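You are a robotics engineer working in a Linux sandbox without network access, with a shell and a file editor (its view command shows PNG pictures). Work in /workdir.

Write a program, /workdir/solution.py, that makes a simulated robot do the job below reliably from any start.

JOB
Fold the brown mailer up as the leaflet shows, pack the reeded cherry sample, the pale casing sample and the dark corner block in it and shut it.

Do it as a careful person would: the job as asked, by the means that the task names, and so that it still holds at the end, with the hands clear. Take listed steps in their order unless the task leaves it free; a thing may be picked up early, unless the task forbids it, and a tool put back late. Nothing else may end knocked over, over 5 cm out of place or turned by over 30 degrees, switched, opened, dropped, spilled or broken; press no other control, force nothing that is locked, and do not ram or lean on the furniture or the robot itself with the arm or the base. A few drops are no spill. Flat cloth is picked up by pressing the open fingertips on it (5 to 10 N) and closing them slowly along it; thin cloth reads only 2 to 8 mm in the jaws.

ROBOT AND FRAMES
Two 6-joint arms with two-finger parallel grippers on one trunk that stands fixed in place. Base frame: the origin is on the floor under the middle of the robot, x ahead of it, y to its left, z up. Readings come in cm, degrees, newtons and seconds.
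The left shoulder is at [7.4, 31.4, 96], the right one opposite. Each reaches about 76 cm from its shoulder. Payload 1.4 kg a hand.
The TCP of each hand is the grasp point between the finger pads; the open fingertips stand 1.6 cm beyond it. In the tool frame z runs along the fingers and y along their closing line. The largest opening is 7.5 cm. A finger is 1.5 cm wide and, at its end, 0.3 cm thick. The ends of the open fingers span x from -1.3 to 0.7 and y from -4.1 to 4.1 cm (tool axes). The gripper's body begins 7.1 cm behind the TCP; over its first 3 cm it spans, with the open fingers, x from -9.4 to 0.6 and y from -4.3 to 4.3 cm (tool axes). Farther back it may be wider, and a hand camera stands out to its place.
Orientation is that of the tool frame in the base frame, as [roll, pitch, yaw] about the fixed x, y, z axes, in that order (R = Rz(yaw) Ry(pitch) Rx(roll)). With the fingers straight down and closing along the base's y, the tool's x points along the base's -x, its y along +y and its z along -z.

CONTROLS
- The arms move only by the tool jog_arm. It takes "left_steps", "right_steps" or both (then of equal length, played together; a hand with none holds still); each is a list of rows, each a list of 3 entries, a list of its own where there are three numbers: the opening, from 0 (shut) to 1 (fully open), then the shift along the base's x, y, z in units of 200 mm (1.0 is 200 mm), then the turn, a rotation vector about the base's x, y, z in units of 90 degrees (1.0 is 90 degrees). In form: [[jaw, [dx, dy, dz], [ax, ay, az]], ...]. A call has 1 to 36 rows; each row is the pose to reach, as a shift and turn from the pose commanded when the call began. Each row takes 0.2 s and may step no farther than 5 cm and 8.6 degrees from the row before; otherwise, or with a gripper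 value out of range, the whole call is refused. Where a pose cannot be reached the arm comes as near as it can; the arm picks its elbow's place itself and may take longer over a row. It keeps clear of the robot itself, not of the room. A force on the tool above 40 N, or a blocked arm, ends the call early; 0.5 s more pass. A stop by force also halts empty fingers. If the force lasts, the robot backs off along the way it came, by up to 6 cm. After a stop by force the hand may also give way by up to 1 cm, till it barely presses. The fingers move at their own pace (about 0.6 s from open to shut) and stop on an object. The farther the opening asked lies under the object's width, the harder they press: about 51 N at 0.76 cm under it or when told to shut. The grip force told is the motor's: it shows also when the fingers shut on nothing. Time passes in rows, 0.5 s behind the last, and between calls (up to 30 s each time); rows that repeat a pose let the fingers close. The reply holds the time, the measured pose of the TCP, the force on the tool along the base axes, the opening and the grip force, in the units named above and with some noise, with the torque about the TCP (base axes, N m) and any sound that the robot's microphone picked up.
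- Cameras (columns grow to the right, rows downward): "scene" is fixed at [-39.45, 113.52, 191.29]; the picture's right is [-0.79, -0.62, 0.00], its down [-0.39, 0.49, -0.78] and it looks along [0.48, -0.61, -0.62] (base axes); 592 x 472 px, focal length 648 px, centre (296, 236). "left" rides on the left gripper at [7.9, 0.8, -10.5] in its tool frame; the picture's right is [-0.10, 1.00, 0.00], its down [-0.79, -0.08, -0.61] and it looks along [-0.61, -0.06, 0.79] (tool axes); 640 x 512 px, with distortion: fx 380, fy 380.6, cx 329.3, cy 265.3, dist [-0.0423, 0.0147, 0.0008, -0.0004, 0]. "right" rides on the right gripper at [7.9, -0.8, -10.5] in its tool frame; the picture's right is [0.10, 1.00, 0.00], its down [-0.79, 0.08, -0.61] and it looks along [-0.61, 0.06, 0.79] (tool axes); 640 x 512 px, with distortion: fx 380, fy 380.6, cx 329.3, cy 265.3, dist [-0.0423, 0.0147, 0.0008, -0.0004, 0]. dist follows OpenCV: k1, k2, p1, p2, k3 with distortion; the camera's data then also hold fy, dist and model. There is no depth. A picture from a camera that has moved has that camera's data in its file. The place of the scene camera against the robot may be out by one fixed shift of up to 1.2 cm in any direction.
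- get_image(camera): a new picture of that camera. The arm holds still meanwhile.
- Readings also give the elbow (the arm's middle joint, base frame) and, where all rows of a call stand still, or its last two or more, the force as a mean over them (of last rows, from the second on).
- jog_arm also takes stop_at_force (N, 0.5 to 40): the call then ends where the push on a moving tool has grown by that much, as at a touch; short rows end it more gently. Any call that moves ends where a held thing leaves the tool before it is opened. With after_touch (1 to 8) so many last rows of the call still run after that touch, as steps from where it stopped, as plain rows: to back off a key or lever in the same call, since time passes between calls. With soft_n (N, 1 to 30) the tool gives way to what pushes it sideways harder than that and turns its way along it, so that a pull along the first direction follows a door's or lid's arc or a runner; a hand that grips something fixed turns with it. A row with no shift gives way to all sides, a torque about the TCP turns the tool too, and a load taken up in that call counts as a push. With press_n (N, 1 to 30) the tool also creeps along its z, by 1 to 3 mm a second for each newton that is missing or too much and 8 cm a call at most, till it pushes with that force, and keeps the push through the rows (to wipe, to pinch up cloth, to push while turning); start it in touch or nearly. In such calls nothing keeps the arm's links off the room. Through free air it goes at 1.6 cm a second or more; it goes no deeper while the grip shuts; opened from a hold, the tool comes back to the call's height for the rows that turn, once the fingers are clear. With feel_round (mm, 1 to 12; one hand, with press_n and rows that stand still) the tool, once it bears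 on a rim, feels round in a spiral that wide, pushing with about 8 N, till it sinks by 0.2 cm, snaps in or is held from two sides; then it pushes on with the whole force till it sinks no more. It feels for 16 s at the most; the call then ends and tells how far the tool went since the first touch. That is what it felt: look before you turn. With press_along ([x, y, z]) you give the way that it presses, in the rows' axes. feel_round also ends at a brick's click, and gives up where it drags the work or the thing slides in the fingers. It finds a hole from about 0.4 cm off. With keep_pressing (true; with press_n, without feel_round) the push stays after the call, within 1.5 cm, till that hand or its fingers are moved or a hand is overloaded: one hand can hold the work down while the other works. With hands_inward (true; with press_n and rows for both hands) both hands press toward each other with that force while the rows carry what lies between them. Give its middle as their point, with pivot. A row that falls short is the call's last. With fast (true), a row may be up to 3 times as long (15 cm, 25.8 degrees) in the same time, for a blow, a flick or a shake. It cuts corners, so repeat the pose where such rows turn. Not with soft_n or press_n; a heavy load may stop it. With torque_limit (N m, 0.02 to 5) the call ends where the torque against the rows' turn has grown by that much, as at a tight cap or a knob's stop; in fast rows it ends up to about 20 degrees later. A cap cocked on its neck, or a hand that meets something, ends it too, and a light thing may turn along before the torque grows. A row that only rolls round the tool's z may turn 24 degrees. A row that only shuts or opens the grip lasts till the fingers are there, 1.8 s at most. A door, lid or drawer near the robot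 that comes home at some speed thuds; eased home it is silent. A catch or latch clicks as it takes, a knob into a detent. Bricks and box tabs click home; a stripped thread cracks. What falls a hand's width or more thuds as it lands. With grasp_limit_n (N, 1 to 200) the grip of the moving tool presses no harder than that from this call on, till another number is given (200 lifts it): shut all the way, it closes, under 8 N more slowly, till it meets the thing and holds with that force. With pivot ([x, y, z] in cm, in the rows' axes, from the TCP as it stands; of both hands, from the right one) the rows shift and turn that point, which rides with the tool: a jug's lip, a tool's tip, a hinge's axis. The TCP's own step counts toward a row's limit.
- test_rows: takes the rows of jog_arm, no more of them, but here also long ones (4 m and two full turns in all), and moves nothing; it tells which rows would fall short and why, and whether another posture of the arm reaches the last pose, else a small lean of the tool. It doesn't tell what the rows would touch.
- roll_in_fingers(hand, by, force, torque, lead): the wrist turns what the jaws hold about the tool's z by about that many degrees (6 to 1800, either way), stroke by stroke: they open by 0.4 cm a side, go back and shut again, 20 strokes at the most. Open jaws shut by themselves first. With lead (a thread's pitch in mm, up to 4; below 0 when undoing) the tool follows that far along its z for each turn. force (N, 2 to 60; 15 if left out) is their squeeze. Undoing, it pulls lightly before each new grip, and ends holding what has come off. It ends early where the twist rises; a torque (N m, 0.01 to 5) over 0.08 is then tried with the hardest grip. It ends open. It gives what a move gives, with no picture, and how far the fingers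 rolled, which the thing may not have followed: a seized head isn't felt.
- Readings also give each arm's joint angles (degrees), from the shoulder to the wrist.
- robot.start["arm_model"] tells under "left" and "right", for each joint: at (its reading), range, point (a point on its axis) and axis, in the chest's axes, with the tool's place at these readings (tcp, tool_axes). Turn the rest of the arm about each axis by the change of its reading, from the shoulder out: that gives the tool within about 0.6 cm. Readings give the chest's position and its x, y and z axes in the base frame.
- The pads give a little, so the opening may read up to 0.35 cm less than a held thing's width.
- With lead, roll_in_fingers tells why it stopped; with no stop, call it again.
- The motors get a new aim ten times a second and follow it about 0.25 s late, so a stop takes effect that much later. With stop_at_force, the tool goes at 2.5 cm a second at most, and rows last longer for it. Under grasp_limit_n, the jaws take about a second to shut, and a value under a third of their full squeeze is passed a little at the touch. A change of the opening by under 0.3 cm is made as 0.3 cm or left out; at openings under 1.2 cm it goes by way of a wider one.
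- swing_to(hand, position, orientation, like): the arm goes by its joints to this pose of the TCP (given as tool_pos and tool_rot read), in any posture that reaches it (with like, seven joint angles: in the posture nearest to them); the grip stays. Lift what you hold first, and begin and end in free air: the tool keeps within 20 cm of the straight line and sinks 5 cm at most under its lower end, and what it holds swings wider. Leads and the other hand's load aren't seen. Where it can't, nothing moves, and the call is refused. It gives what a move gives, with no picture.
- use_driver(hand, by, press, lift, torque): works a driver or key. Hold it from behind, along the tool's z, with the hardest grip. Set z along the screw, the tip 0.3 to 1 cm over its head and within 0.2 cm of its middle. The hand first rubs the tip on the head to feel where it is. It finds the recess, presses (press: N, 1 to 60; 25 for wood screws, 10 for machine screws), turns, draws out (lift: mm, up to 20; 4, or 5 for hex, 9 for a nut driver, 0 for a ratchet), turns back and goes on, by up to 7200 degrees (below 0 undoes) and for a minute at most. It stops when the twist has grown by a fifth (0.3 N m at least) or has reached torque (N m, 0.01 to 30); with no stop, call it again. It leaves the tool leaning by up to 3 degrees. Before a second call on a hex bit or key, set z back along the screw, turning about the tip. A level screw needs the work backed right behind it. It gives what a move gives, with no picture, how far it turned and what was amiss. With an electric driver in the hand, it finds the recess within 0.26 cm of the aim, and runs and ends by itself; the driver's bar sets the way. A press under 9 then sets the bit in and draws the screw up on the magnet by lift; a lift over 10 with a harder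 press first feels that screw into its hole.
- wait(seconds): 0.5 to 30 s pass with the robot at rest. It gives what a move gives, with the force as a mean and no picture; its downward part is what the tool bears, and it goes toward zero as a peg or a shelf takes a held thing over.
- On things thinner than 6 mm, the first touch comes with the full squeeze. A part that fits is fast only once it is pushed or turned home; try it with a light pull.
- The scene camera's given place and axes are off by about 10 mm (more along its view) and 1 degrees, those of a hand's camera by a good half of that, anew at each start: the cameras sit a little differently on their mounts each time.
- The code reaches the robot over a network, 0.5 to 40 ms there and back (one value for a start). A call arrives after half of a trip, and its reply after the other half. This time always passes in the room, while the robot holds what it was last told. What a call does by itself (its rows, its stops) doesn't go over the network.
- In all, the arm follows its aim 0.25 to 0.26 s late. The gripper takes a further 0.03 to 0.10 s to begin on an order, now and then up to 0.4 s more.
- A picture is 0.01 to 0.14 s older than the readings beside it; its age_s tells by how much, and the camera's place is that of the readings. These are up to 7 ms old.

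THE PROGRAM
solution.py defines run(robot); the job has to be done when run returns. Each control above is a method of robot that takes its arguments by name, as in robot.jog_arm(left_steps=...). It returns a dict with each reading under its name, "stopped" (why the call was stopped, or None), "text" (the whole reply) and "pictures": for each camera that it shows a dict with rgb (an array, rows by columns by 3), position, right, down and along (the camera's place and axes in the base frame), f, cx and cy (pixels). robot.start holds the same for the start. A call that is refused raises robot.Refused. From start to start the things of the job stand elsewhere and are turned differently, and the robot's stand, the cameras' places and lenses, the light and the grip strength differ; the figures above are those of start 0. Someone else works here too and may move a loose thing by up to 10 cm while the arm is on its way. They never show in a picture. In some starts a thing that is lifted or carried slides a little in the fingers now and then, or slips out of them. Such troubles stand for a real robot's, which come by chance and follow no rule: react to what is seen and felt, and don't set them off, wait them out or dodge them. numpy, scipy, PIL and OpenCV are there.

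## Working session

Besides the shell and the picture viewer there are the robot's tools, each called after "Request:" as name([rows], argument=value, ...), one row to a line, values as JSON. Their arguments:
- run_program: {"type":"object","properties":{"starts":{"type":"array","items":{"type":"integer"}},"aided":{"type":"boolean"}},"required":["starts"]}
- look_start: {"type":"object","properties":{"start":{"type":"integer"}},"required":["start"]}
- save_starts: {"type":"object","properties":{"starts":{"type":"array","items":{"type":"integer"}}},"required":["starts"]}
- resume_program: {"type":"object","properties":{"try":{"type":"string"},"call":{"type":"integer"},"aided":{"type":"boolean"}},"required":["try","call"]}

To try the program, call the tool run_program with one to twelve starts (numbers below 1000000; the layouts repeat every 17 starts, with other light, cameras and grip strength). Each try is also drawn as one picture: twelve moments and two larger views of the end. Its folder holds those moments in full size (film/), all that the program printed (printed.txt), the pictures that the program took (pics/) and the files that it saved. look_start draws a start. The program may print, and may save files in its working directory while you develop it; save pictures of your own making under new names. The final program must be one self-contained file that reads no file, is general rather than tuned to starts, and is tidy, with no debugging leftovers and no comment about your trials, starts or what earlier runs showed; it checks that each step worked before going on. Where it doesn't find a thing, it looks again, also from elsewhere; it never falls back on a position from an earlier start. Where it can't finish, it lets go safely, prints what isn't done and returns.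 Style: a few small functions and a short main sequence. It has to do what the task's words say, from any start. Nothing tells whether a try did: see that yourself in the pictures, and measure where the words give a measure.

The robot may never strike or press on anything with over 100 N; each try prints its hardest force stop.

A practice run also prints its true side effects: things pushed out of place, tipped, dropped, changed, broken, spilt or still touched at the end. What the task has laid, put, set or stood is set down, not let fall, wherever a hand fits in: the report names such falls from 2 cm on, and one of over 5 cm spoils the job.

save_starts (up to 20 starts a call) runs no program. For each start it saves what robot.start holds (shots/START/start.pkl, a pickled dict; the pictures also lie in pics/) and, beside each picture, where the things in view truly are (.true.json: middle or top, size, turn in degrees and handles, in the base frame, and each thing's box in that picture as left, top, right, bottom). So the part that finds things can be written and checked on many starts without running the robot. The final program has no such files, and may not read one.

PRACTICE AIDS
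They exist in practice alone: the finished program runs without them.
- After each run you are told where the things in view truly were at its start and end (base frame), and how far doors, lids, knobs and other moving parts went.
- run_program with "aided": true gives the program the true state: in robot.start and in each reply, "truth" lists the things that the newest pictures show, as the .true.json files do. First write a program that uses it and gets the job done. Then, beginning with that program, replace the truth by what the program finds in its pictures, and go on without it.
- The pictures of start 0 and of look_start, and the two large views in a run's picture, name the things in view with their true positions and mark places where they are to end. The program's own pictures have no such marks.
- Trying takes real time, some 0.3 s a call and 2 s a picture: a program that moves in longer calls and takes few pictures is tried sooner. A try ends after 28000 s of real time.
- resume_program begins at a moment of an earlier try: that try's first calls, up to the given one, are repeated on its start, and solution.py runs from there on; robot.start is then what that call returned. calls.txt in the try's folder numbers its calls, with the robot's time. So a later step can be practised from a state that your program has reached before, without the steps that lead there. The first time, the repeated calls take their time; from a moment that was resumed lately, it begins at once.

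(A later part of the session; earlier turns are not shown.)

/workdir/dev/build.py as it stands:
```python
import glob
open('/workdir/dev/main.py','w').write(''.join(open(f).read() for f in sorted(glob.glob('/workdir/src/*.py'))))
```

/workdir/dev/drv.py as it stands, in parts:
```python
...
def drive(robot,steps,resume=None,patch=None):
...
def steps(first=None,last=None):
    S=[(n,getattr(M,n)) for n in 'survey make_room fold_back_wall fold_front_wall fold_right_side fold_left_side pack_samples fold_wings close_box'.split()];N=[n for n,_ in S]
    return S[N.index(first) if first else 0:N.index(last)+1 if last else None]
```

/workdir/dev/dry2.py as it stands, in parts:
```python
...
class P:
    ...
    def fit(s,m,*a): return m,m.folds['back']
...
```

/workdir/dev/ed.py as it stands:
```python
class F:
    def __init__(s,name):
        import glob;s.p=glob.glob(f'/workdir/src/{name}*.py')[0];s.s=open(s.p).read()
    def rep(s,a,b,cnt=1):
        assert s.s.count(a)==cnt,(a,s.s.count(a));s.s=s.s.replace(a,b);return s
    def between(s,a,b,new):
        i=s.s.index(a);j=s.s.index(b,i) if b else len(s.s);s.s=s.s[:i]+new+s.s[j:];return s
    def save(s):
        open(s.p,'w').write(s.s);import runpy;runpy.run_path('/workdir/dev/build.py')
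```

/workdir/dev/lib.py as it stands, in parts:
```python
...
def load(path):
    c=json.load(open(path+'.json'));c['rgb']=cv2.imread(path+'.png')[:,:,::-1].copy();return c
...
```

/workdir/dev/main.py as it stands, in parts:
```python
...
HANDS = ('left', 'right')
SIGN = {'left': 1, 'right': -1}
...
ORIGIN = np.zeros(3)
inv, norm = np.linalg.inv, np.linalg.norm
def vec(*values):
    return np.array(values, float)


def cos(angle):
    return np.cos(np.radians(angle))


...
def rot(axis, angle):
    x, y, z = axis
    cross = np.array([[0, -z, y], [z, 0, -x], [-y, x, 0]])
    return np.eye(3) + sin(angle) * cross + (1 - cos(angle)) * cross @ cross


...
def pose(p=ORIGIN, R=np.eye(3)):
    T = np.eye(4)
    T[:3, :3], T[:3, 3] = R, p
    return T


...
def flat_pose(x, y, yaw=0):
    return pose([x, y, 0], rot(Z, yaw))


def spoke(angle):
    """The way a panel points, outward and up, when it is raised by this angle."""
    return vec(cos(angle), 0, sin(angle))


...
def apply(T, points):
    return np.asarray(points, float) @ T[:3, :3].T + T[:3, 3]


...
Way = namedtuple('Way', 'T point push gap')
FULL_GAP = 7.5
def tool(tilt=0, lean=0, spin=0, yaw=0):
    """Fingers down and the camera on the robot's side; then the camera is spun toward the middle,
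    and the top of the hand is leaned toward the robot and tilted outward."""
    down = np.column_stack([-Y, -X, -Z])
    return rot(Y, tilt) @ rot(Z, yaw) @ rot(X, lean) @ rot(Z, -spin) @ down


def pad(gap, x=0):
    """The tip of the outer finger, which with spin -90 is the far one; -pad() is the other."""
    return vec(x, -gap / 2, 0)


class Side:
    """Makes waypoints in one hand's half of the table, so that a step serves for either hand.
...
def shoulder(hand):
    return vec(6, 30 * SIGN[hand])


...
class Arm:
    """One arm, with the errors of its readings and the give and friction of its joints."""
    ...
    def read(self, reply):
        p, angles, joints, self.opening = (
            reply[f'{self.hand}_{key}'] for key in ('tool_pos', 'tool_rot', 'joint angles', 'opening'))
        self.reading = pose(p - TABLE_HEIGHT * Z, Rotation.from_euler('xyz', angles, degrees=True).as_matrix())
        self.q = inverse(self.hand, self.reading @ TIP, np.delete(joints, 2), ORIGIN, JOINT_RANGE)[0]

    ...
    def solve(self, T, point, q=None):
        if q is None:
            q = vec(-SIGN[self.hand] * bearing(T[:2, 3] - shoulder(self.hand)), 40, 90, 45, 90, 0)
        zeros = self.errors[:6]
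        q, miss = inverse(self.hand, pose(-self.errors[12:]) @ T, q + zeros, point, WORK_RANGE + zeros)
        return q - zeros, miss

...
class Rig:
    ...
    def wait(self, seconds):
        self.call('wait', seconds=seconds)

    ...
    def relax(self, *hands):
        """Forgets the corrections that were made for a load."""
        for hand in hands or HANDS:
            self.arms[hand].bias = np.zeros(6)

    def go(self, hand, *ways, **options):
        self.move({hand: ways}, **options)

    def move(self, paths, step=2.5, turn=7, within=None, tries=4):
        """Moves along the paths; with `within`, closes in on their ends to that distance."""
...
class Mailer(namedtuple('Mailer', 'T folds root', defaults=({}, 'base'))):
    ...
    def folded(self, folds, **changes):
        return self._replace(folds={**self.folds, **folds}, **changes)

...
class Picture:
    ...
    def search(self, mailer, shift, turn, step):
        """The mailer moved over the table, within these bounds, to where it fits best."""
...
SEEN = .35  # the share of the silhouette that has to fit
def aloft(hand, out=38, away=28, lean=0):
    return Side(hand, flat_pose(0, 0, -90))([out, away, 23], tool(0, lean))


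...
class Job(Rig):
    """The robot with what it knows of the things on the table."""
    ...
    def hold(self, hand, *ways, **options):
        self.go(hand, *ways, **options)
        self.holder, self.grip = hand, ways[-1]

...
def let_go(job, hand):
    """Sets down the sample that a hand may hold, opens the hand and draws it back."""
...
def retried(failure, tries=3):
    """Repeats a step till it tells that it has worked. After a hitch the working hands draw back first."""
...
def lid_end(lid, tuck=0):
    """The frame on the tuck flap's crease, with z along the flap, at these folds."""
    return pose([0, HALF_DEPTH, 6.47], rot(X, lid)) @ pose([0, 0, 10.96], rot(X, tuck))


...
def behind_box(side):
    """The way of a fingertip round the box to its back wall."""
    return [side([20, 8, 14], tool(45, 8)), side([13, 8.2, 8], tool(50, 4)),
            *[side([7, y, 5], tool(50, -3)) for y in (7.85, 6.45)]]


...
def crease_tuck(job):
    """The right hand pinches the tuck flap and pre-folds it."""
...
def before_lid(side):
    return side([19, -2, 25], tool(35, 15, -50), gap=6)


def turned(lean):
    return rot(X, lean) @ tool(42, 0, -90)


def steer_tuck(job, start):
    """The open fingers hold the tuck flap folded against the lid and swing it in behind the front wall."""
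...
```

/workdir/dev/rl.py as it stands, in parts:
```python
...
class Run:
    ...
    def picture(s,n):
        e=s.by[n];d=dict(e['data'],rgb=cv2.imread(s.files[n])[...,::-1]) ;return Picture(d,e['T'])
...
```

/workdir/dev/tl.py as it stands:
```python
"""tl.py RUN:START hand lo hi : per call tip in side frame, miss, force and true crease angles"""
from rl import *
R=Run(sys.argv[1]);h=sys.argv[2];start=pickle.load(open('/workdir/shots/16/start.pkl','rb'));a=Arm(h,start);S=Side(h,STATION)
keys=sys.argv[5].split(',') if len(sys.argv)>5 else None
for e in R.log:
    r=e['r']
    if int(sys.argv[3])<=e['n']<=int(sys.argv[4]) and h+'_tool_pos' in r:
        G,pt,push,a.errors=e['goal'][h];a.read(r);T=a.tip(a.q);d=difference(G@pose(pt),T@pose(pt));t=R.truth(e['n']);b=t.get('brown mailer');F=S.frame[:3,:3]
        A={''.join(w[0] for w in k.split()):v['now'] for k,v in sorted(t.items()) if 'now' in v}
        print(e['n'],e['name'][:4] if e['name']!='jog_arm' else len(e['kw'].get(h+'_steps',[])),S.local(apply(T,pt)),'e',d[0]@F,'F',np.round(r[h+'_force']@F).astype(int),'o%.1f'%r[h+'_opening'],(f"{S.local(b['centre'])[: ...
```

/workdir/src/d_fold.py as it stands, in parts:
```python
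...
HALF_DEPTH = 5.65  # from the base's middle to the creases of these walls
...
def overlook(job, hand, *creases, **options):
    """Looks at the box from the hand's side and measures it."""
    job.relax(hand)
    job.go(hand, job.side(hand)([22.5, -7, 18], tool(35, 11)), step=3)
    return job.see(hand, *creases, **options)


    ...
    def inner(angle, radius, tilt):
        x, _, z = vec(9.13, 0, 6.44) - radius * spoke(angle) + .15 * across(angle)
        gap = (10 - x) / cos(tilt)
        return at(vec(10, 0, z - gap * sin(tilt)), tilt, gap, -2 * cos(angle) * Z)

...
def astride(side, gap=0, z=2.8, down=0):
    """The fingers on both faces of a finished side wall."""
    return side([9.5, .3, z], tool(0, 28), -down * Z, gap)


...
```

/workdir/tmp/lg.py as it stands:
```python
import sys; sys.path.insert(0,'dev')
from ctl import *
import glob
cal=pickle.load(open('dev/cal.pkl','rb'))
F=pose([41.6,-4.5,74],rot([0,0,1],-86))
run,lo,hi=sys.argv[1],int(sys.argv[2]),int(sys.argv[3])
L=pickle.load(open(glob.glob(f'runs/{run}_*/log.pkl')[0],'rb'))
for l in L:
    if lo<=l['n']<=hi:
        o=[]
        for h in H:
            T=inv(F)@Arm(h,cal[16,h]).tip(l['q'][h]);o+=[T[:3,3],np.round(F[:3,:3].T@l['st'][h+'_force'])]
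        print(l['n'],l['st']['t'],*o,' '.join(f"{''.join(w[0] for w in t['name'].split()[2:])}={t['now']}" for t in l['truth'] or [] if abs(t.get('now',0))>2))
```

```bash
cd /workdir; cat > tmp/e1.py <<'E'
import sys;sys.path.insert(0,'/workdir/dev')
from ed import F
e=F('e')
e.between("def behind_box(side):","@retried('the tuck flap",'''@contextlib.contextmanager
def backed_up(job, out):
    """Keeps a left fingertip behind the back wall, so that the box neither slides nor tips."""
    overlook(job, 'left', 'lid')
    side = job.side('left')
    *path, touch = [side([20, 8, 14], tool(45, 8)), side([13, 8.2, 8], tool(50, 4)),
                    *[side([out, y, 5], tool(50, -3)) for y in (7.85, 6.45)]]
    job.go('left', *path, within=.3)
    job.hold('left', touch, step=.5, within=.15)
    yield
    job.holder = None
    job.go('left', *path[::-1])


''')
e.between("def steer_tuck(job, start):","# ---------------------------------------------------------------- the job",'''def steer_tuck(job, start):
    """One finger folds the tuck flap down and the other closes on the lid, so that they hold the corner
    between them; then they swing the flap in behind the front wall."""
    side, held = job.side('right'), np.clip(start, 18, 45)

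    def at(lid, tuck, gap=None, off=.2, force=0):
        place = apply(lid_end(lid, tuck), [0, off, 3.6])
        lean = min(lid - 22 + (125 - tuck) / 2.2, 44)
        gap = gap or (.2 - apply(inv(lid_end(lid)), place)[1]) / cos(lid - lean)
        return side(place, turned(lean), lid_end(lid)[:3, :3] @ [0, -force, (57 - tuck) / 25], gap, -pad(gap, -.5))

    job.go('right', before_lid(side), side([11, 1, 24], tool(35, 10, -90), gap=6))
    job.go('right', at(start, 57, 6, 3), at(start, 57, 6, 1.2), within=.3)
    job.go('right', *[at(np.interp(tuck, [60, 115], [start, held]), tuck, 6) for tuck in (60, 75, 90, 105, 115)],
           step=.6, within=.3)
    job.go('right', at(held, 120, 4.5), *[at(held, 125)] * 3)
    for lid in range(held + 12, 75, 12):
        job.go('right', at(lid, 125, force=1 + lid / 60), step=.5, turn=3, within=.4, tries=2)
    job.go('right', at(74, 125, force=2), step=.5, turn=3, within=.3, tries=2)


def press_lid(job):
    side = job.side('right')

    def on_top(lid, gap=6, down=0, off=.2):
        return side(apply(lid_end(lid), [0, off, -2.46]), turned(15), -down * Z, gap, pad(gap, .5))

    if job.mailer.folds['lid'] < 66:
        steer_tuck(job, max(round(job.mailer.folds['lid']), 0))
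    else:
        job.go('right', before_lid(side), on_top(72, 4.5, off=5))
    job.go('right', on_top(74, 4.5, 3), on_top(76, down=3), step=.4, turn=3)
    job.go('right', on_top(82, down=6), on_top(90, down=10), step=.4, within=.3, tries=2)
    job.wait(8)
    job.relax('right')
    job.go('right', on_top(88, down=3), on_top(80), on_top(80, off=6))


@retried('the lid does not stay shut')
def shut_lid(job):
    """Brings the tuck flap in and presses the lid down; with its flaps inside it stays there."""
    with backed_up(job, 3.5):
        press_lid(job)
    guesses = [{'lid': lid, 'tuck': 90 if lid > 66 else 60} for lid in (90, 78, 55, 35, 10)]
    return overlook(job, 'right', 'lid', guesses=guesses)[0] > 84


def close_box(job):
    with backed_up(job, 7):
        crease_tuck(job)
    shut_lid(job)
    job.move({hand: [aloft(hand)] for hand in HANDS})


''').save()
d=F('d')
d.rep("tool(back + front - 90, 24), -down * Z, gap)","tool(back + front - 90, 28), -down * Z, gap)")
d.rep("job.side('left')([5, -HALF_DEPTH, 3.35], tool(24, 0, -90), -4 * Z)","job.side('left')([5, -HALF_DEPTH, 3.35], tool(28, 0, -90), -4 * Z)")
d.rep("inner(15, 4.7, 12), inner(30, 4.9, 4), inner(45, 5, 0), inner(60, 5.3, 0)","inner(15, 4.7, 12), inner(30, 4.9, 6), inner(45, 5, 3), inner(60, 5.3, 1)")
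d.rep("return side([9.5, .3, z], tool(0, 28), -down * Z, gap)","return side([9.5, .3, z], tool(0, lean), -down * Z, gap)")
d.rep("def astride(side, gap=0, z=2.8, down=0):","def astride(side, gap=0, z=2.8, down=0):")
d.save()
E
sed -n '/^def astride/,$p' src/d_fold.py
```

```text
def astride(side, gap=0, z=2.8, down=0):
    """The fingers on both faces of a finished side wall."""
    return side([9.5, .3, z], tool(0, 28), -down * Z, gap)


def fold_right_side(job):
    fold_side(job, 'right')
    side, held = job.side('right'), job.grip._replace(push=ORIGIN, gap=3.75)
    job.relax()
    job.hold('right', *[astride(side, gap) for gap in (2.2, .8, 0, 0)], astride(side, down=4))
    job.go('left', held, held, held, held._replace(T=pose([0, 5, 10]) @ held.T))


def fold_left_side(job):
    fold_side(job, 'left')
    job.relax()
    job.move({side.hand: [*[astride(side, 2.6)] * 3, astride(side, 2.6, 12), side([24, -6, 22], tool(10, 10))]
              for side in map(job.side, HANDS)})
    job.holder = None
    job.expect({'back': 90, 'front': 90})
```

```bash
cd /workdir; python - <<'E'
s=open('tmp/e1.py').read()
s=s.replace('''d.rep("return side([9.5, .3, z], tool(0, 28), -down * Z, gap)","return side([9.5, .3, z], tool(0, lean), -down * Z, gap)")
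d.rep("def astride(side, gap=0, z=2.8, down=0):","def astride(side, gap=0, z=2.8, down=0):")
''','''d.rep("return side([9.5, .3, z], tool(0, 28), -down * Z, gap)","return side([9.5, .3, z], tool(0, 40), -down * Z, gap)")
d.rep('"""The fingers on both faces of a finished side wall."""','"""The fingers on both faces of a finished side wall, the wrist leaning out of the other one\\'s way."""')
d.rep("for gap in (2.2, .8, 0, 0)], astride","for gap in (2.2, 2.2, .8, 0, 0)], astride")
c=F('c')
c.rep("for part in 1, .6, .3:","for part in 1, .75, .5, .3:")
c.rep("""                   and norm(track[:, :2] - shoulder(hand), axis=1).max() < 58] for hand in HANDS]""","""                   and norm(track[:, :2] - shoulder(hand), axis=1).max() < 58 and norm(track[-1] - track[0]) < 11]
                  for hand in HANDS]""")
c.rep("""    opened = Way(T, ORIGIN, ORIGIN, min(arm.opening + 2, FULL_GAP))
""","""    opened = Way(pose(T[:3, 3], rot(X, -4 * SIGN[hand]) @ T[:3, :3]), ORIGIN, ORIGIN, min(arm.opening + 2, FULL_GAP))
""")
c.rep("""                    for hand in HANDS:
                        job.go(hand, job.grip) if hand == job.holder else let_go(job, hand)
""","""                    for hand in HANDS:
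                        with contextlib.suppress(Hitch):
                            job.go(hand, job.grip) if hand == job.holder else let_go(job, hand)
""")
c.save()
''')
open('tmp/e1.py','w').write(s)
E
python tmp/e1.py; SX=44.5 python dev/dry2.py | uniq; SX=41.5 python dev/dry2.py | uniq
```

```text
[[np.True_, np.True_, np.True_, np.True_, np.True_, np.True_, np.True_, np.True_, np.True_], [np.True_, np.True_, np.True_, np.True_, np.True_, np.True_, np.True_, np.True_, np.True_]]
fold_back_wall 49 121
  near ['<module>', 'fold_front_wall'] left 0.4 [35.  -5.2 12.7] [ 61.  59.  43.  84. 129.  55.]
fold_front_wall 59 141
fold_right_side 239 416
fold_left_side 418 692
pack_samples 533 836
fold_wings 605 945
  near ['close_box', 'repeated', 'crease_tuck'] right 0.21 [50.5 -3.5 16.9] [ 30.  39. 138. -84.  75. -90.]
close_box 684 1072
[[np.True_, np.True_, np.True_, np.True_, np.True_, np.True_, np.True_, np.True_, np.True_], [np.True_, np.True_, np.True_, np.True_, np.True_, np.True_, np.True_, np.True_, np.True_]]
fold_back_wall 49 121
  near ['<module>', 'fold_front_wall'] left 0.4 [35.  -5.2 12.7] [ 61.  59.  43.  84. 129.  55.]
fold_front_wall 59 141
fold_right_side 237 414
fold_left_side 414 688
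pack_samples 529 833
fold_wings 601 942
  near ['close_box', 'repeated', 'crease_tuck'] right 0.39 [47.5 -3.5 16.9] [ 33.  34. 145. -84.  78. -90.]
close_box 679 1068
```

```bash
cd /workdir; cat > tmp/t22.py <<'E'
import sys;sys.path.insert(0,'/workdir/dev')
from rl import *
start=pickle.load(open('/workdir/shots/16/start.pkl','rb'));a=Arm('left',start)
S=Side('left',flat_pose(40,2-HALF_DEPTH))
for back in 70,76,80,84:
  for y,lean in (5,24),(5,26),(5,28),(5.5,26),(6,24):
    out=[]
    for radius in 13,3.2:
        place = vec(HALF_DEPTH, -y, .15) + 11.3 * spoke(180 - back) + radius * spoke(180 - back)
        w=S(place,tool(back-90,lean));q,m=a.solve(w.T,w.point);out+=[q.round(),round(m,2)]
    print(back,y,lean,*out)
E
python tmp/t22.py; for r in 94:1 94:2 94:3 94:17 91:0 91:5 91:7 91:10; do python dev/lg.py $r | grep -B3 "STEP fold_front_wall" | grep "bw=" | tail -1; done
```

```text
70 5 24 [ 59.  45.  42.  84. 121.  50.] 0.98 [ 57.  49.  56.  77. 121.  53.] 0.0
70 5 26 [ 60.  45.  42.  84. 123.  51.] 0.87 [ 58.  48.  59.  75. 122.  53.] 0.0
70 5 28 [ 61.  45.  42.  84. 124.  51.] 0.76 [ 58.  46.  62.  72. 124.  53.] 0.0
70 5.5 26 [ 60.  45.  43.  84. 123.  51.] 0.86 [ 58.  47.  60.  75. 122.  54.] 0.0
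70 6 24 [ 60.  44.  44.  84. 121.  52.] 0.96 [ 58.  48.  59.  77. 121.  55.] 0.0
76 5 24 [ 56.  41.  47.  84. 117.  51.] 0.43 [ 55.  39.  72.  66. 117.  51.] 0.0
76 5 26 [ 57.  41.  47.  84. 119.  51.] 0.32 [ 55.  38.  74.  64. 119.  51.] 0.0
76 5 28 [ 58.  41.  48.  84. 121.  52.] 0.22 [ 56.  37.  76.  61. 121.  51.] 0.0
76 5.5 26 [ 58.  40.  49.  84. 119.  52.] 0.31 [ 56.  37.  75.  63. 119.  51.] 0.0
76 6 24 [ 57.  39.  49.  84. 118.  52.] 0.41 [ 56.  38.  74.  66. 117.  52.] 0.0
80 5 24 [ 54.  38.  51.  84. 115.  50.] 0.06 [ 53.  33.  80.  59. 115.  49.] 0.0
80 5 26 [ 55.  37.  52.  83. 117.  51.] 0.0 [ 53.  32.  82.  57. 116.  49.] 0.0
80 5 28 [ 55.  35.  56.  80. 118.  51.] 0.0 [ 54.  31.  84.  55. 118.  49.] 0.0
80 5.5 26 [ 55.  36.  54.  83. 117.  51.] 0.0 [ 54.  31.  83.  57. 117.  50.] 0.0
80 6 24 [ 55.  37.  53.  84. 115.  51.] 0.03 [ 54.  32.  82.  59. 115.  50.] 0.0
84 5 24 [ 52.  30.  62.  77. 112.  48.] 0.0 [ 51.  28.  88.  53. 112.  47.] 0.0
84 5 26 [ 52.  28.  65.  74. 114.  48.] 0.0 [ 52.  27.  90.  51. 114.  48.] 0.0
84 5 28 [ 53.  27.  68.  72. 116.  49.] 0.0 [ 52.  26.  92.  49. 115.  48.] 0.0
84 5.5 26 [ 53.  28.  66.  74. 114.  49.] 0.0 [ 52.  26.  91.  51. 114.  48.] 0.0
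84 6 24 [ 53.  29.  64.  76. 112.  49.] 0.0 [ 52.  27.  89.  53. 112.  49.] 0.0
```

```bash
cd /workdir; cat > dev/res.sh <<'E'
#!/bin/bash
# res.sh CHECKPOINT FIRST [LAST] : writes a resuming solution.py
L=${3:+,\'$3\'}
cat > /workdir/solution.py <<EOF
import sys; sys.path.insert(0,'/workdir/dev')
from drv import *
def run(robot): drive(robot,steps('$2'$L),resume='$1')
EOF
E
chmod +x dev/res.sh; dev/res.sh 094_start17/fold_wings close_box; cat solution.py
```

```text
import sys; sys.path.insert(0,'/workdir/dev')
from drv import *
def run(robot): drive(robot,steps('close_box'),resume='094_start17/fold_wings')
```

Request:
resume_program(try="094_start17", call=465, aided=true)

```text
start 17: the program ran to its end; ended at 956 s after 59 calls; force stops 0; side effects: none; picture: runs/095_start17/film.png
truly, at the start (base frame, cm): brown mailer middle [46.9, 10.9, 74.1], turned 51.0 degrees; reeded cherry sample middle [43.7, 41.3, 74.9], turned 103.0 degrees; brown mailer inside top [46.5, 11.2, 74.3], turned 51.0 degrees; pale casing sample middle [63.0, 39.2, 74.9], turned 153.0 degrees; dark corner block middle [49.8, -39.2, 74.9], turned 45.0 degrees; brown mailer left inner wall middle [34.4, -4.6, 74.1], turned to 0.0 degrees (shut 90.0, open 0.0); brown mailer left wall top middle [36.5, -1.9, 74.1], turned to 0.0 degrees (shut 90.0, open 0.0); brown mailer left back ear middle [32.6, 7.0, 74.1], turned to 0.0 degrees (shut 90.0, open 0.0); brown mailer left outer wall middle [38.7, 0.8, 74.1], turned to -0.0 degrees (shut 90.0, open 0.0); brown mailer left lid wing middle [26.3, 13.3, 74.1], turned to 0.0 degrees (shut 90.0, open 0.0); brown mailer lid middle [33.3, 21.9, 74.1], turned to -0.0 degrees (shut 90.0, open 0.0); brown mailer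 tuck flap middle [26.8, 27.0, 74.1], turned to -0.0 degrees (shut 90.0, open 0.0); brown mailer left front ear middle [46.1, -3.8, 74.1], turned to -0.0 degrees (shut 90.0, open 0.0); brown mailer back wall middle [40.0, 16.5, 74.1], turned to -0.0 degrees (shut 90.0, open 0.0); brown mailer right lid wing middle [40.1, 30.5, 74.1], turned to 0.0 degrees (shut 90.0, open 0.0); brown mailer right back ear middle [47.6, 25.7, 74.1], turned to 0.0 degrees (shut 90.0, open 0.0)
truly, at the end (base frame, cm): brown mailer middle [38.2, -1.9, 74.1], turned -88.0 degrees; reeded cherry sample middle [38.7, 3.7, 75.2], turned 86.0 degrees; brown mailer inside top [38.6, -1.9, 74.3], turned -88.0 degrees; pale casing sample middle [39.0, -7.7, 75.2], turned 98.0 degrees; dark corner block middle [37.6, -2.0, 75.2], turned 94.0 degrees; brown mailer left lid wing middle [39.0, 6.8, 84.6], turned to 90.3 degrees (shut 90.0, open 0.0); brown mailer left wall top middle [37.8, 7.6, 80.5], turned to 83.1 degrees (shut 90.0, open 0.0); brown mailer left outer wall middle [37.8, 7.9, 77.3], turned to 89.6 degrees (shut 90.0, open 0.0); brown mailer left inner wall middle [37.8, 7.2, 77.4], turned to 96.2 degrees (shut 90.0, open 0.0); brown mailer right lid wing middle [39.7, -10.4, 84.6], turned to 93.9 degrees (shut 90.0, open 0.0); brown mailer right wall top middle [38.5, -11.4, 80.5], turned to 84.2 degrees (shut 90.0, open 0.0); brown mailer tuck flap middle [36.5, -2.0, 90.8], turned to 59.5 degrees (shut 90.0, open 0.0); brown mailer right outer wall middle [38.6, -11.8, 77.3], turned to 89.6 degrees (shut 90.0, open 0.0); brown mailer right inner wall middle [38.5, -11.1, 77.4], turned to 95.1 degrees (shut 90.0, open 0.0); brown mailer lid middle [41.5, -1.8, 85.5], turned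 to 22.5 degrees (shut 90.0, open 0.0); brown mailer front wall middle [32.5, -2.1, 77.3], turned to 89.7 degrees (shut 90.0, open 0.0)
truly, parts that move: brown mailer left inner wall turns from 90 (shut) to 0 (open) degrees: 0 at the start, 0 to 110.1 on the way, 96.2 at the end; brown mailer left wall top turns from 90 (shut) to 0 (open) degrees: 0 at the start, 0 to 144.4 on the way, 83.1 at the end; brown mailer left back ear turns from 90 (shut) to 0 (open) degrees: 0 at the start, -77.6 to 141.2 on the way, 89.5 at the end; brown mailer left outer wall turns from 90 (shut) to 0 (open) degrees: -0 at the start, -0.5 to 90.4 on the way, 89.6 at the end; brown mailer left lid wing turns from 90 (shut) to 0 (open) degrees: 0 at the start, 0 to 153.3 on the way, 90.3 at the end; brown mailer lid turns from 90 (shut) to 0 (open) degrees: -0 at the start, -5.6 to 44.7 on the way, 22.5 at the end; brown mailer tuck flap turns from 90 (shut) to 0 (open) degrees: -0 at the start, -0 to 98.3 on the way, 59.5 at the end; brown mailer left front ear turns from 90 (shut) to 0 (open) degrees: -0 at the start, -0.1 to 147.1 on the way, 89.5 at the end
FAIL 524 Trouble('the mailer is not to be seen where it should be')
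real 115 sim 956
```

```bash
cd /workdir; python dev/lg.py 95:17; python dev/tl.py 95:17 right 494 525 bw,l,tf; python dev/tl.py 95:17 left 492 502 bw,l,tf
```

```text
467 l 70 42.5,0.3 -88.7 | 42.6,0.4,74.1 -90 t0 l=-0/- | lwt=83 rwt=84
474 r 62/62 42.7,0.1 -89.5 | 42.4,0.4,74.1 -89 t0 l=-0/- t=2/- | lwt=83
490 r 58/58/56/59 43.2,0.7 -87.7 | 42.9,0.9,74.1 -87 t0 l=-3/- t=59/58 | lwt=83
490 done crease_tuck True [0.0, 0.0]
493 l 76 42.8,0.9 -86.2 | 42.9,0.9,74.1 -87 t0 l=-2/- | lwt=83 rwt=84
516 STOPPED stopped in row 2 (right hand): the arm was blocked; the commanded pose is now the measured one
516   trouble in move stopped in row 2 (right hand): the arm was blocked; the commanded pose is now the measured one
518 let_go right
524   trouble in see the mailer is not to be seen where it should be
524   trouble in shut_lid the mailer is not to be seen where it should be
524 Traceback (most recent call last):
  drv.py", line 65, in drive
  main.py", line 1556, in close_box
  drv.py", line 42, in g
  main.py", line 693, in repeated
  main.py", line 1547, in shut_lid
  main.py", line 1466, in backed_up
  main.py", line 1172, in overlook
  drv.py", line 42, in g
  main.py", line 665, in see
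main.Trouble: the mailer is not to be seen where it should be
494 0 [22.3 -7.2 17.8] e [-0.1 -0.1 -0.2] F [-1  0  1] o0.0 [-0.9 -0.1] -87 t0 bw=90 l=-1 tf=58  
495 0 [22.3 -7.2 17.8] e [-0.1 -0.1 -0.2] F [-1  0  1] o0.0 [-0.9 -0.3] -86 t0 bw=90 l=-1 tf=58  
496 15 [10.2  1.4 23.6] e [ 0.2 -0.1 -0.4] F [ 2 -5 -2] o6.0 [-0.9 -0.3] -86 t0 bw=90 l=-1 tf=58  
497 7 [-1.1  2.9 20. ] e [-0.  -0.2 -0.4] F [-3  8  2] o6.0 [-0.9 -0.3] -86 t0 bw=90 l=-0 tf=59  
498 2 [-1.   3.  20.2] e [ 0.1 -0.1 -0.2] F [ 1  0 -1] o6.0 [-0.9 -0.3] -86 t0 bw=90 l=-0 tf=58  
499 14 [-0.7 -0.5 14.2] e [ 0.1  0.2 -0.4] F [0 0 2] o6.0 [-0.9 -0.3] -86 t0 bw=91 l=2 tf=63  
500 2 [-0.7 -0.5 14.2] e [ 0.1  0.2 -0.4] F [-1  2  0] o6.0 [-0.9 -0.3] -86 t0 bw=91 l=2 tf=60  
501 2 [-0.7 -0.6 14.2] e [ 0.1  0.1 -0.4] F [ 0  0 -1] o6.0 [-0.9 -0.3] -86 t0 bw=91 l=2 tf=60  
502 2 [-0.7 -0.7 14.2] e [ 0.1  0.  -0.3] F [ 1  0 -2] o6.0 [-0.9 -0.3] -86 t0 bw=91 l=2 tf=60  
503 2 [-0.7 -0.7 14.4] e [ 0.2  0.  -0.2] F [ 0  0 -2] o6.0 [-0.9 -0.3] -86 t0 bw=91 l=2 tf=60  
504 4 [-0.7  0.7 14.4] e [0.2 1.  0.2] F [ 2 -5  1] o5.0 [-0.9 -2.2] -86 t1 bw=90 l=-5 tf=67  
505 4 [-0.8 -1.  13.7] e [-0.1  0.7  0.9] F [-3  7  4] o5.0 [-0.8 -2.3] -86 t0 bw=91 l=4 tf=68  
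506 2 [-0.9 -1.  13.6] e [-0.1  0.7  0.8] F [1 0 6] o5.0 [-0.8 -2.3] -86 t0 bw=91 l=4 tf=68  
507 2 [-0.9 -1.  13.6] e [-0.1  0.7  0.8] F [1 3 8] o4.9 [-0.8 -2.3] -86 t0 bw=91 l=4 tf=68  
508 5 [-0.9 -2.  12.7] e [-0.2  0.9  1.5] F [0 4 6] o4.9 [-0.8 -2.3] -86 t0 bw=91 l=13 tf=71  
509 2 [-0.9 -2.  12.5] e [-0.2  0.9  1.3] F [ 6 -1  9] o4.9 [-0.8 -2.3] -86 t0 bw=91 l=13 tf=71  
510 2 [-1.2 -2.  12.5] e [-0.5  0.9  1.4] F [ 5 -1  8] o4.9 [-1.1 -2.2] -86 t0 bw=91 l=13 tf=71  
511 5 [-1.7 -2.5 11.5] e [-1.1  1.2  2.1] F [1 2 7] o4.9 [-1.8 -2. ] -86 t0 bw=91 l=24 tf=74  
512 2 [-1.6 -2.5 11.3] e [-1.   1.1  2. ] F [ 3 -4 12] o4.9 [-1.8 -2. ] -86 t0 bw=91 l=24 tf=73  
513 2 [-1.8 -2.8 10.8] e [-1.1  0.8  1.5] F [ 2 -3 12] o4.9 [-2.1 -1.2] -85 t0 bw=91 l=30 tf=66  
514 5 [-1.9 -3.4  9. ] e [-1.3  0.7  1.6] F [ 1 -2 10] o4.9 [-2.3 -0.7] -84 t0 bw=91 l=45 tf=64  
515 2 [-1.7 -3.4  8.9] e [-1.1  0.7  1.6] F [-1 -2  6] o4.9 [-2.3 -0.7] -84 t0 bw=91 l=45 tf=64  
516 2 [-2.2 -2.9  9.9] e [-1.6  1.2  2.5] F [-1  1  0] o4.9 [-2.6 -0.9] -84 t1 bw=91 l=41 tf=69 stopped in row 2 (right hand): 
517 0 [-2.2 -2.9  9.9] e [ 0. -0. -0.] F [0 0 0] o4.9 [-2.6 -0.9] -84 t1 bw=91 l=41 tf=69  
518 25 [ 38.2 -15.7  21.7] e [ 0.2 -0.7 -1.3] F [-2 -5 -2] o0.0 [ 1.9 -4.8] -88 t0 bw=91 l=22 tf=60  
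519 0 [ 38.2 -15.7  21.7] e [ 0.2 -0.7 -1.3] F [-2 -2 -3] o0.0 [ 1.9 -4.8] -88 t0 bw=91 l=22 tf=60  
521 0 [ 38.2 -15.6  21.7] e [ 0.2 -0.6 -1.3] F [-2 -3 -3] o0.0 [ 1.9 -4.8] -88 t0 l=22 tf=60  
523 0 [ 38.2 -15.6  21.7] e [ 0.2 -0.6 -1.3] F [-1 -2 -1] o0.0 [ 1.9 -4.8] -88 t0 tf=60  
492 6 [22.8 -7.5 18.1] e [-0.1  0.2  0.1] F [ 0  4 -1] o0.0 [ 0.9 -0.1] -87 t0   
494 14 [4.8 7.2 4.9] e [-0.1 -0.2 -0.1] F [ 2 -9  1] o0.0 [ 0.9 -0.1] -87 t0 bw=90 l=-1 tf=58  
495 3 [4.9 6.  4.9] e [ 0.1  0.  -0.1] F [ 0  6 -2] o0.0 [ 0.9 -0.3] -86 t0 bw=90 l=-1 tf=58  
496 0 [4.9 6.  4.9] e [ 0.1 -0.  -0.1] F [ 0  5 -1] o0.0 [ 0.9 -0.3] -86 t0 bw=90 l=-1 tf=58  
497 0 [4.9 6.  4.9] e [ 0.1 -0.  -0.1] F [ 0  5 -1] o0.0 [ 0.9 -0.3] -86 t0 bw=90 l=-0 tf=59  
498 0 [4.9 6.  4.9] e [ 0.1 -0.  -0.1] F [0 4 0] o0.0 [ 0.9 -0.3] -86 t0 bw=90 l=-0 tf=58  
499 0 [4.8 6.  4.9] e [ 0.1 -0.  -0.1] F [-1  4 -1] o0.0 [ 0.9 -0.3] -86 t0 bw=91 l=2 tf=63  
500 0 [4.8 6.  4.9] e [ 0.  -0.  -0.1] F [0 4 0] o0.0 [ 0.9 -0.3] -86 t0 bw=91 l=2 tf=60  
501 0 [4.8 5.9 4.9] e [ 0.  -0.1 -0.1] F [-1  5 -1] o0.0 [ 0.9 -0.3] -86 t0 bw=91 l=2 tf=60  
502 0 [4.8 5.9 4.9] e [ 0.  -0.1 -0.1] F [-1  4 -1] o0.0 [ 0.9 -0.3] -86 t0 bw=91 l=2 tf=60  
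```

View /workdir/runs/095_start17/film.png

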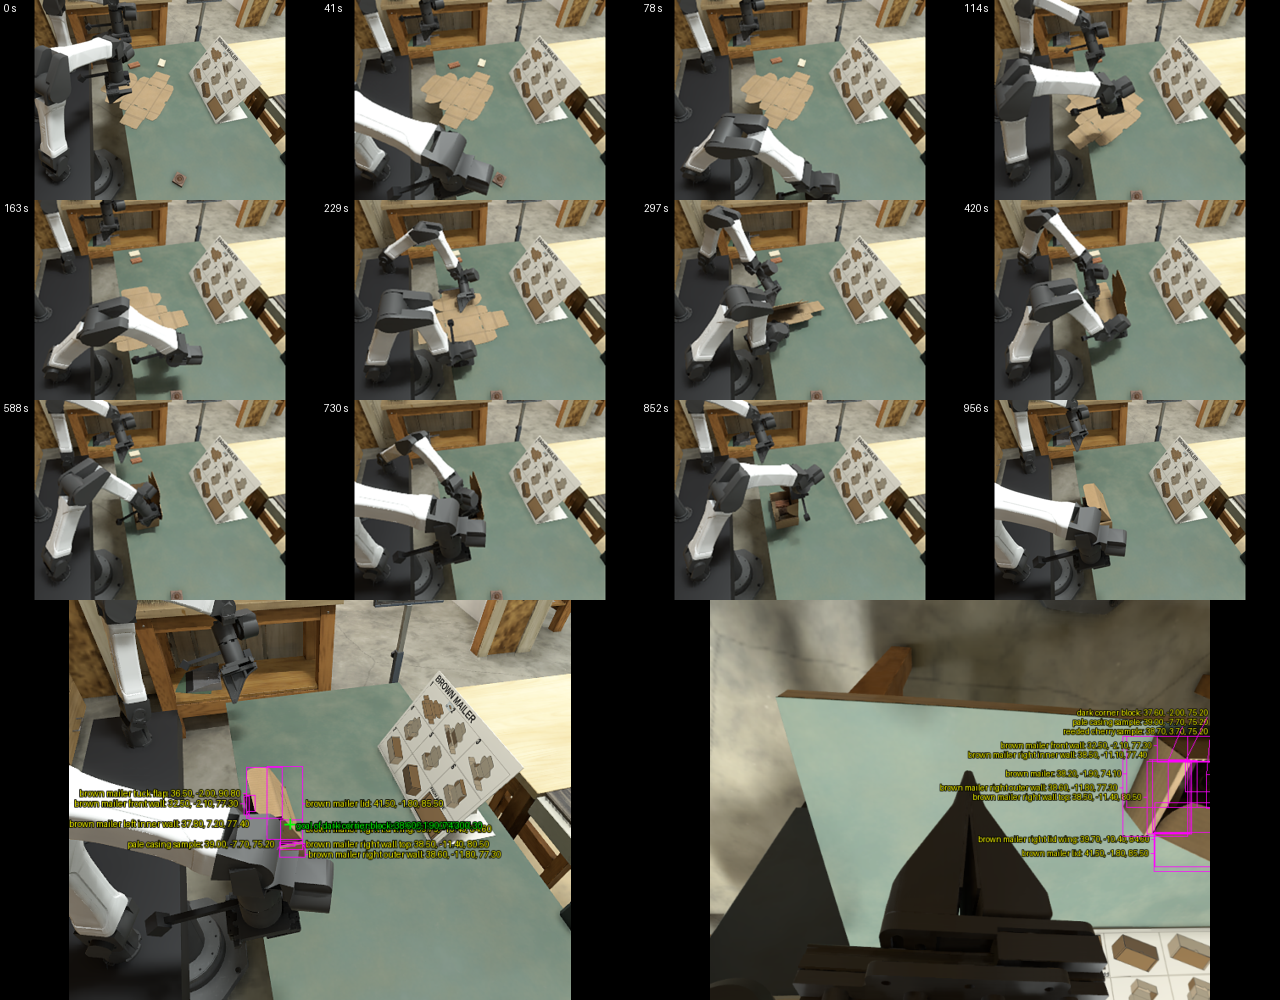

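```bash
cd /workdir; cat > tmp/e1.py <<'E'
import sys;sys.path.insert(0,'/workdir/dev')
from ed import F
e=F('e')
e.between("@contextlib.contextmanager","@retried('the tuck flap",'''def lid_fold(job, hand):
    """Looks at the box and gives the lid's fold."""
    guesses = [{}] + [{'lid': lid, 'tuck': 90 if lid > 66 else 60} for lid in (90, 78, 55, 30)]
    return overlook(job, hand, 'lid', guesses=guesses)[0]


@contextlib.contextmanager
def backed_up(job, out):
    """Keeps a left fingertip behind the back wall, so that the box neither slides nor tips."""
    lid_fold(job, 'left')
    side = job.side('left')
    *path, touch = [side([20, 8, 14], tool(45, 8)), side([13, 8.2, 8], tool(50, 4)),
                    *[side([out, y, 5], tool(50, -3)) for y in (7.85, 6.45)]]
    job.go('left', *path, within=.3)
    job.hold('left', touch, step=.5, within=.15)
    try:
        yield
    finally:
        job.holder = None
        job.go('left', *path[::-1])


''')
e.between("def steer_tuck(job, start):","def press_lid",'''def steer_tuck(job, start):
    """One finger folds the tuck flap down and the other closes on the lid, so that they hold the corner
    between them; then the hand turns with the lid and swings the flap in behind the front wall."""
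    side = job.side('right')

    def at(lid, tuck, gap=None, off=.2, force=0):
        place = apply(lid_end(lid, tuck), [0, off, 3.6])
        lean = min(lid - 12 + (125 - tuck) / 3, 46)
        gap = gap or (.2 - apply(inv(lid_end(lid)), place)[1]) / cos(lid - lean)
        return side(place, turned(lean), lid_end(lid)[:3, :3] @ [0, -force, (57 - tuck) / 22], gap, -pad(gap, -.5))

    job.go('right', before_lid(side), side([11, 1, 24], tool(35, 10, -90), gap=6))
    job.go('right', at(start, 57, 6, 3), at(start, 57, 6, 1.2), within=.3)
    job.go('right', *[at(start + tuck / 20 - 3, tuck, 6) for tuck in (60, 75, 90, 105, 120)], step=.6, within=.25)
    job.go('right', *[at(start + 3, 125)] * 3)
    for lid in [*range(start + 16, 68, 13), 74]:
        job.go('right', at(lid, 125, force=.5 + lid / 50), step=.5, turn=3, within=.35, tries=2)


''')
e.rep('''    guesses = [{'lid': lid, 'tuck': 90 if lid > 66 else 60} for lid in (90, 78, 55, 35, 10)]
    return overlook(job, 'right', 'lid', guesses=guesses)[0] > 84
''','''    return lid_fold(job, 'right') > 84
''').save()
c=F('c')
c.between("            mailer, share = max((picture.fit(self.mailer.folded(folds)","            if share > SEEN:\n                self.mailer","""            fits = [picture.fit(self.mailer.folded(folds), creases) for folds in guesses]
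            mailer, share = best(fits)
            if share < .65:
                moved = best(picture.fit(picture.search(guess._replace(T=self.mailer.T), 12, 36, 1.5), creases)
                             for guess, _ in fits)
                mailer, share = moved if moved[1] > share + .05 else (mailer, share)
""")
c.rep("mailer, share = max(fits, key=lambda fit: fit[1])","mailer, share = best(fits)")
c.rep("class Job(Rig):","def best(fits):\n    return max(fits, key=lambda fit: fit[1])\n\n\nclass Job(Rig):").save()
E
python tmp/e1.py; SX=44.5 python dev/dry2.py | uniq | tail -4; SX=41.5 python dev/dry2.py | uniq | tail -4
```

```text
fold_left_side 418 692
pack_samples 533 836
fold_wings 605 945
  near ['close_box', 'repeated', 'crease_tuck'] right 0.21 [50.5 -3.5 16.9] [ 30.  39. 138. -84.  75. -90.]
fold_left_side 414 688
pack_samples 529 833
fold_wings 601 942
  near ['close_box', 'repeated', 'crease_tuck'] right 0.39 [47.5 -3.5 16.9] [ 33.  34. 145. -84.  78. -90.]Traceback (most recent call last):
  File "/workdir/dev/dry2.py", line 43, in <module>
    getattr(M,f)(job);print(f,r.n,round(r.t))
    ~~~~~~~~~~~~^^^^^
  File "/workdir/dev/main.py", line 1566, in close_box
    shut_lid(job)
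    ~~~~~~~~^^^^^
  File "/workdir/dev/main.py", line 704, in repeated
    raise Trouble(failure.format(*arguments))
main.Trouble: the lid does not stay shut
Traceback (most recent call last):
  File "/workdir/dev/dry2.py", line 43, in <module>
    getattr(M,f)(job);print(f,r.n,round(r.t))
    ~~~~~~~~~~~~^^^^^
  File "/workdir/dev/main.py", line 1566, in close_box
    shut_lid(job)
    ~~~~~~~~^^^^^
  File "/workdir/dev/main.py", line 704, in repeated
    raise Trouble(failure.format(*arguments))
main.Trouble: the lid does not stay shut
```

Request:
resume_program(try="094_start17", call=465, aided=true)

```text
start 17: the program ran to its end; ended at 982 s after 70 calls; force stops 0; side effects: none; picture: runs/096_start17/film.png
truly, at the start (base frame, cm): brown mailer middle [46.9, 10.9, 74.1], turned 51.0 degrees; reeded cherry sample middle [43.7, 41.3, 74.9], turned 103.0 degrees; brown mailer inside top [46.5, 11.2, 74.3], turned 51.0 degrees; pale casing sample middle [63.0, 39.2, 74.9], turned 153.0 degrees; dark corner block middle [49.8, -39.2, 74.9], turned 45.0 degrees; brown mailer left inner wall middle [34.4, -4.6, 74.1], turned to 0.0 degrees (shut 90.0, open 0.0); brown mailer left wall top middle [36.5, -1.9, 74.1], turned to 0.0 degrees (shut 90.0, open 0.0); brown mailer left back ear middle [32.6, 7.0, 74.1], turned to 0.0 degrees (shut 90.0, open 0.0); brown mailer left outer wall middle [38.7, 0.8, 74.1], turned to -0.0 degrees (shut 90.0, open 0.0); brown mailer left lid wing middle [26.3, 13.3, 74.1], turned to 0.0 degrees (shut 90.0, open 0.0); brown mailer lid middle [33.3, 21.9, 74.1], turned to -0.0 degrees (shut 90.0, open 0.0); brown mailer tuck flap middle [26.8, 27.0, 74.1], turned to -0.0 degrees (shut 90.0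, open 0.0); brown mailer left front ear middle [46.1, -3.8, 74.1], turned to -0.0 degrees (shut 90.0, open 0.0); brown mailer back wall middle [40.0, 16.5, 74.1], turned to -0.0 degrees (shut 90.0, open 0.0); brown mailer right lid wing middle [40.1, 30.5, 74.1], turned to 0.0 degrees (shut 90.0, open 0.0); brown mailer right back ear middle [47.6, 25.7, 74.1], turned to 0.0 degrees (shut 90.0, open 0.0)
truly, at the end (base frame, cm): brown mailer middle [41.4, 1.1, 74.1], turned -83.0 degrees; reeded cherry sample middle [40.9, 6.9, 75.2], turned 91.0 degrees; brown mailer inside top [41.8, 1.1, 74.3], turned -83.0 degrees; pale casing sample middle [42.2, -4.8, 75.2], turned 101.0 degrees; dark corner block middle [41.2, 0.9, 75.2], turned 97.0 degrees; brown mailer left wall top middle [40.3, 10.5, 80.5], turned to 83.2 degrees (shut 90.0, open 0.0); brown mailer left outer wall middle [40.3, 10.8, 77.3], turned to 89.6 degrees (shut 90.0, open 0.0); brown mailer left lid wing middle [40.4, 9.7, 78.2], turned to 90.4 degrees (shut 90.0, open 0.0); brown mailer left inner wall middle [40.4, 10.1, 77.4], turned to 96.1 degrees (shut 90.0, open 0.0); brown mailer right wall top middle [42.5, -8.4, 80.5], turned to 84.3 degrees (shut 90.0, open 0.0); brown mailer right outer wall middle [42.6, -8.7, 77.3], turned to 89.6 degrees (shut 90.0, open 0.0); brown mailer right lid wing middle [42.4, -7.6, 78.2], turned to 90.6 degrees (shut 90.0, open 0.0); brown mailer right inner wall middle [42.5, -8.0, 77.4], turned to 95.0 degrees (shut 90.0, open 0.0); brown mailer right back ear middle [45.6, -8.0, 77.1], turned to 89.5 degrees (shut 90.0, open 0.0); brown mailer lid middle [41.5, 1.1, 80.6], turned to 88.0 degrees (shut 90.0, open 0.0); brown mailer tuck flap middle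 [36.1, 0.4, 77.8], turned to 91.6 degrees (shut 90.0, open 0.0)
truly, parts that move: brown mailer left inner wall turns from 90 (shut) to 0 (open) degrees: 0 at the start, 0 to 96.4 on the way, 96.1 at the end; brown mailer left wall top turns from 90 (shut) to 0 (open) degrees: 0 at the start, 0 to 83.2 on the way, 83.2 at the end; brown mailer left back ear turns from 90 (shut) to 0 (open) degrees: 0 at the start, 0 to 89.5 on the way, 89.5 at the end; brown mailer left outer wall turns from 90 (shut) to 0 (open) degrees: -0 at the start, -0 to 89.6 on the way, 89.6 at the end; brown mailer left lid wing turns from 90 (shut) to 0 (open) degrees: 0 at the start, 0 to 90.7 on the way, 90.4 at the end; brown mailer lid turns from 90 (shut) to 0 (open) degrees: -0 at the start, -7.1 to 91.5 on the way, 88 at the end; brown mailer tuck flap turns from 90 (shut) to 0 (open) degrees: -0 at the start, -0 to 136.8 on the way, 91.6 at the end; brown mailer left front ear turns from 90 (shut) to 0 (open) degrees: -0 at the start, -0 to -0 on the way, -0 at the end
close_box 535; real 163 sim 982
```

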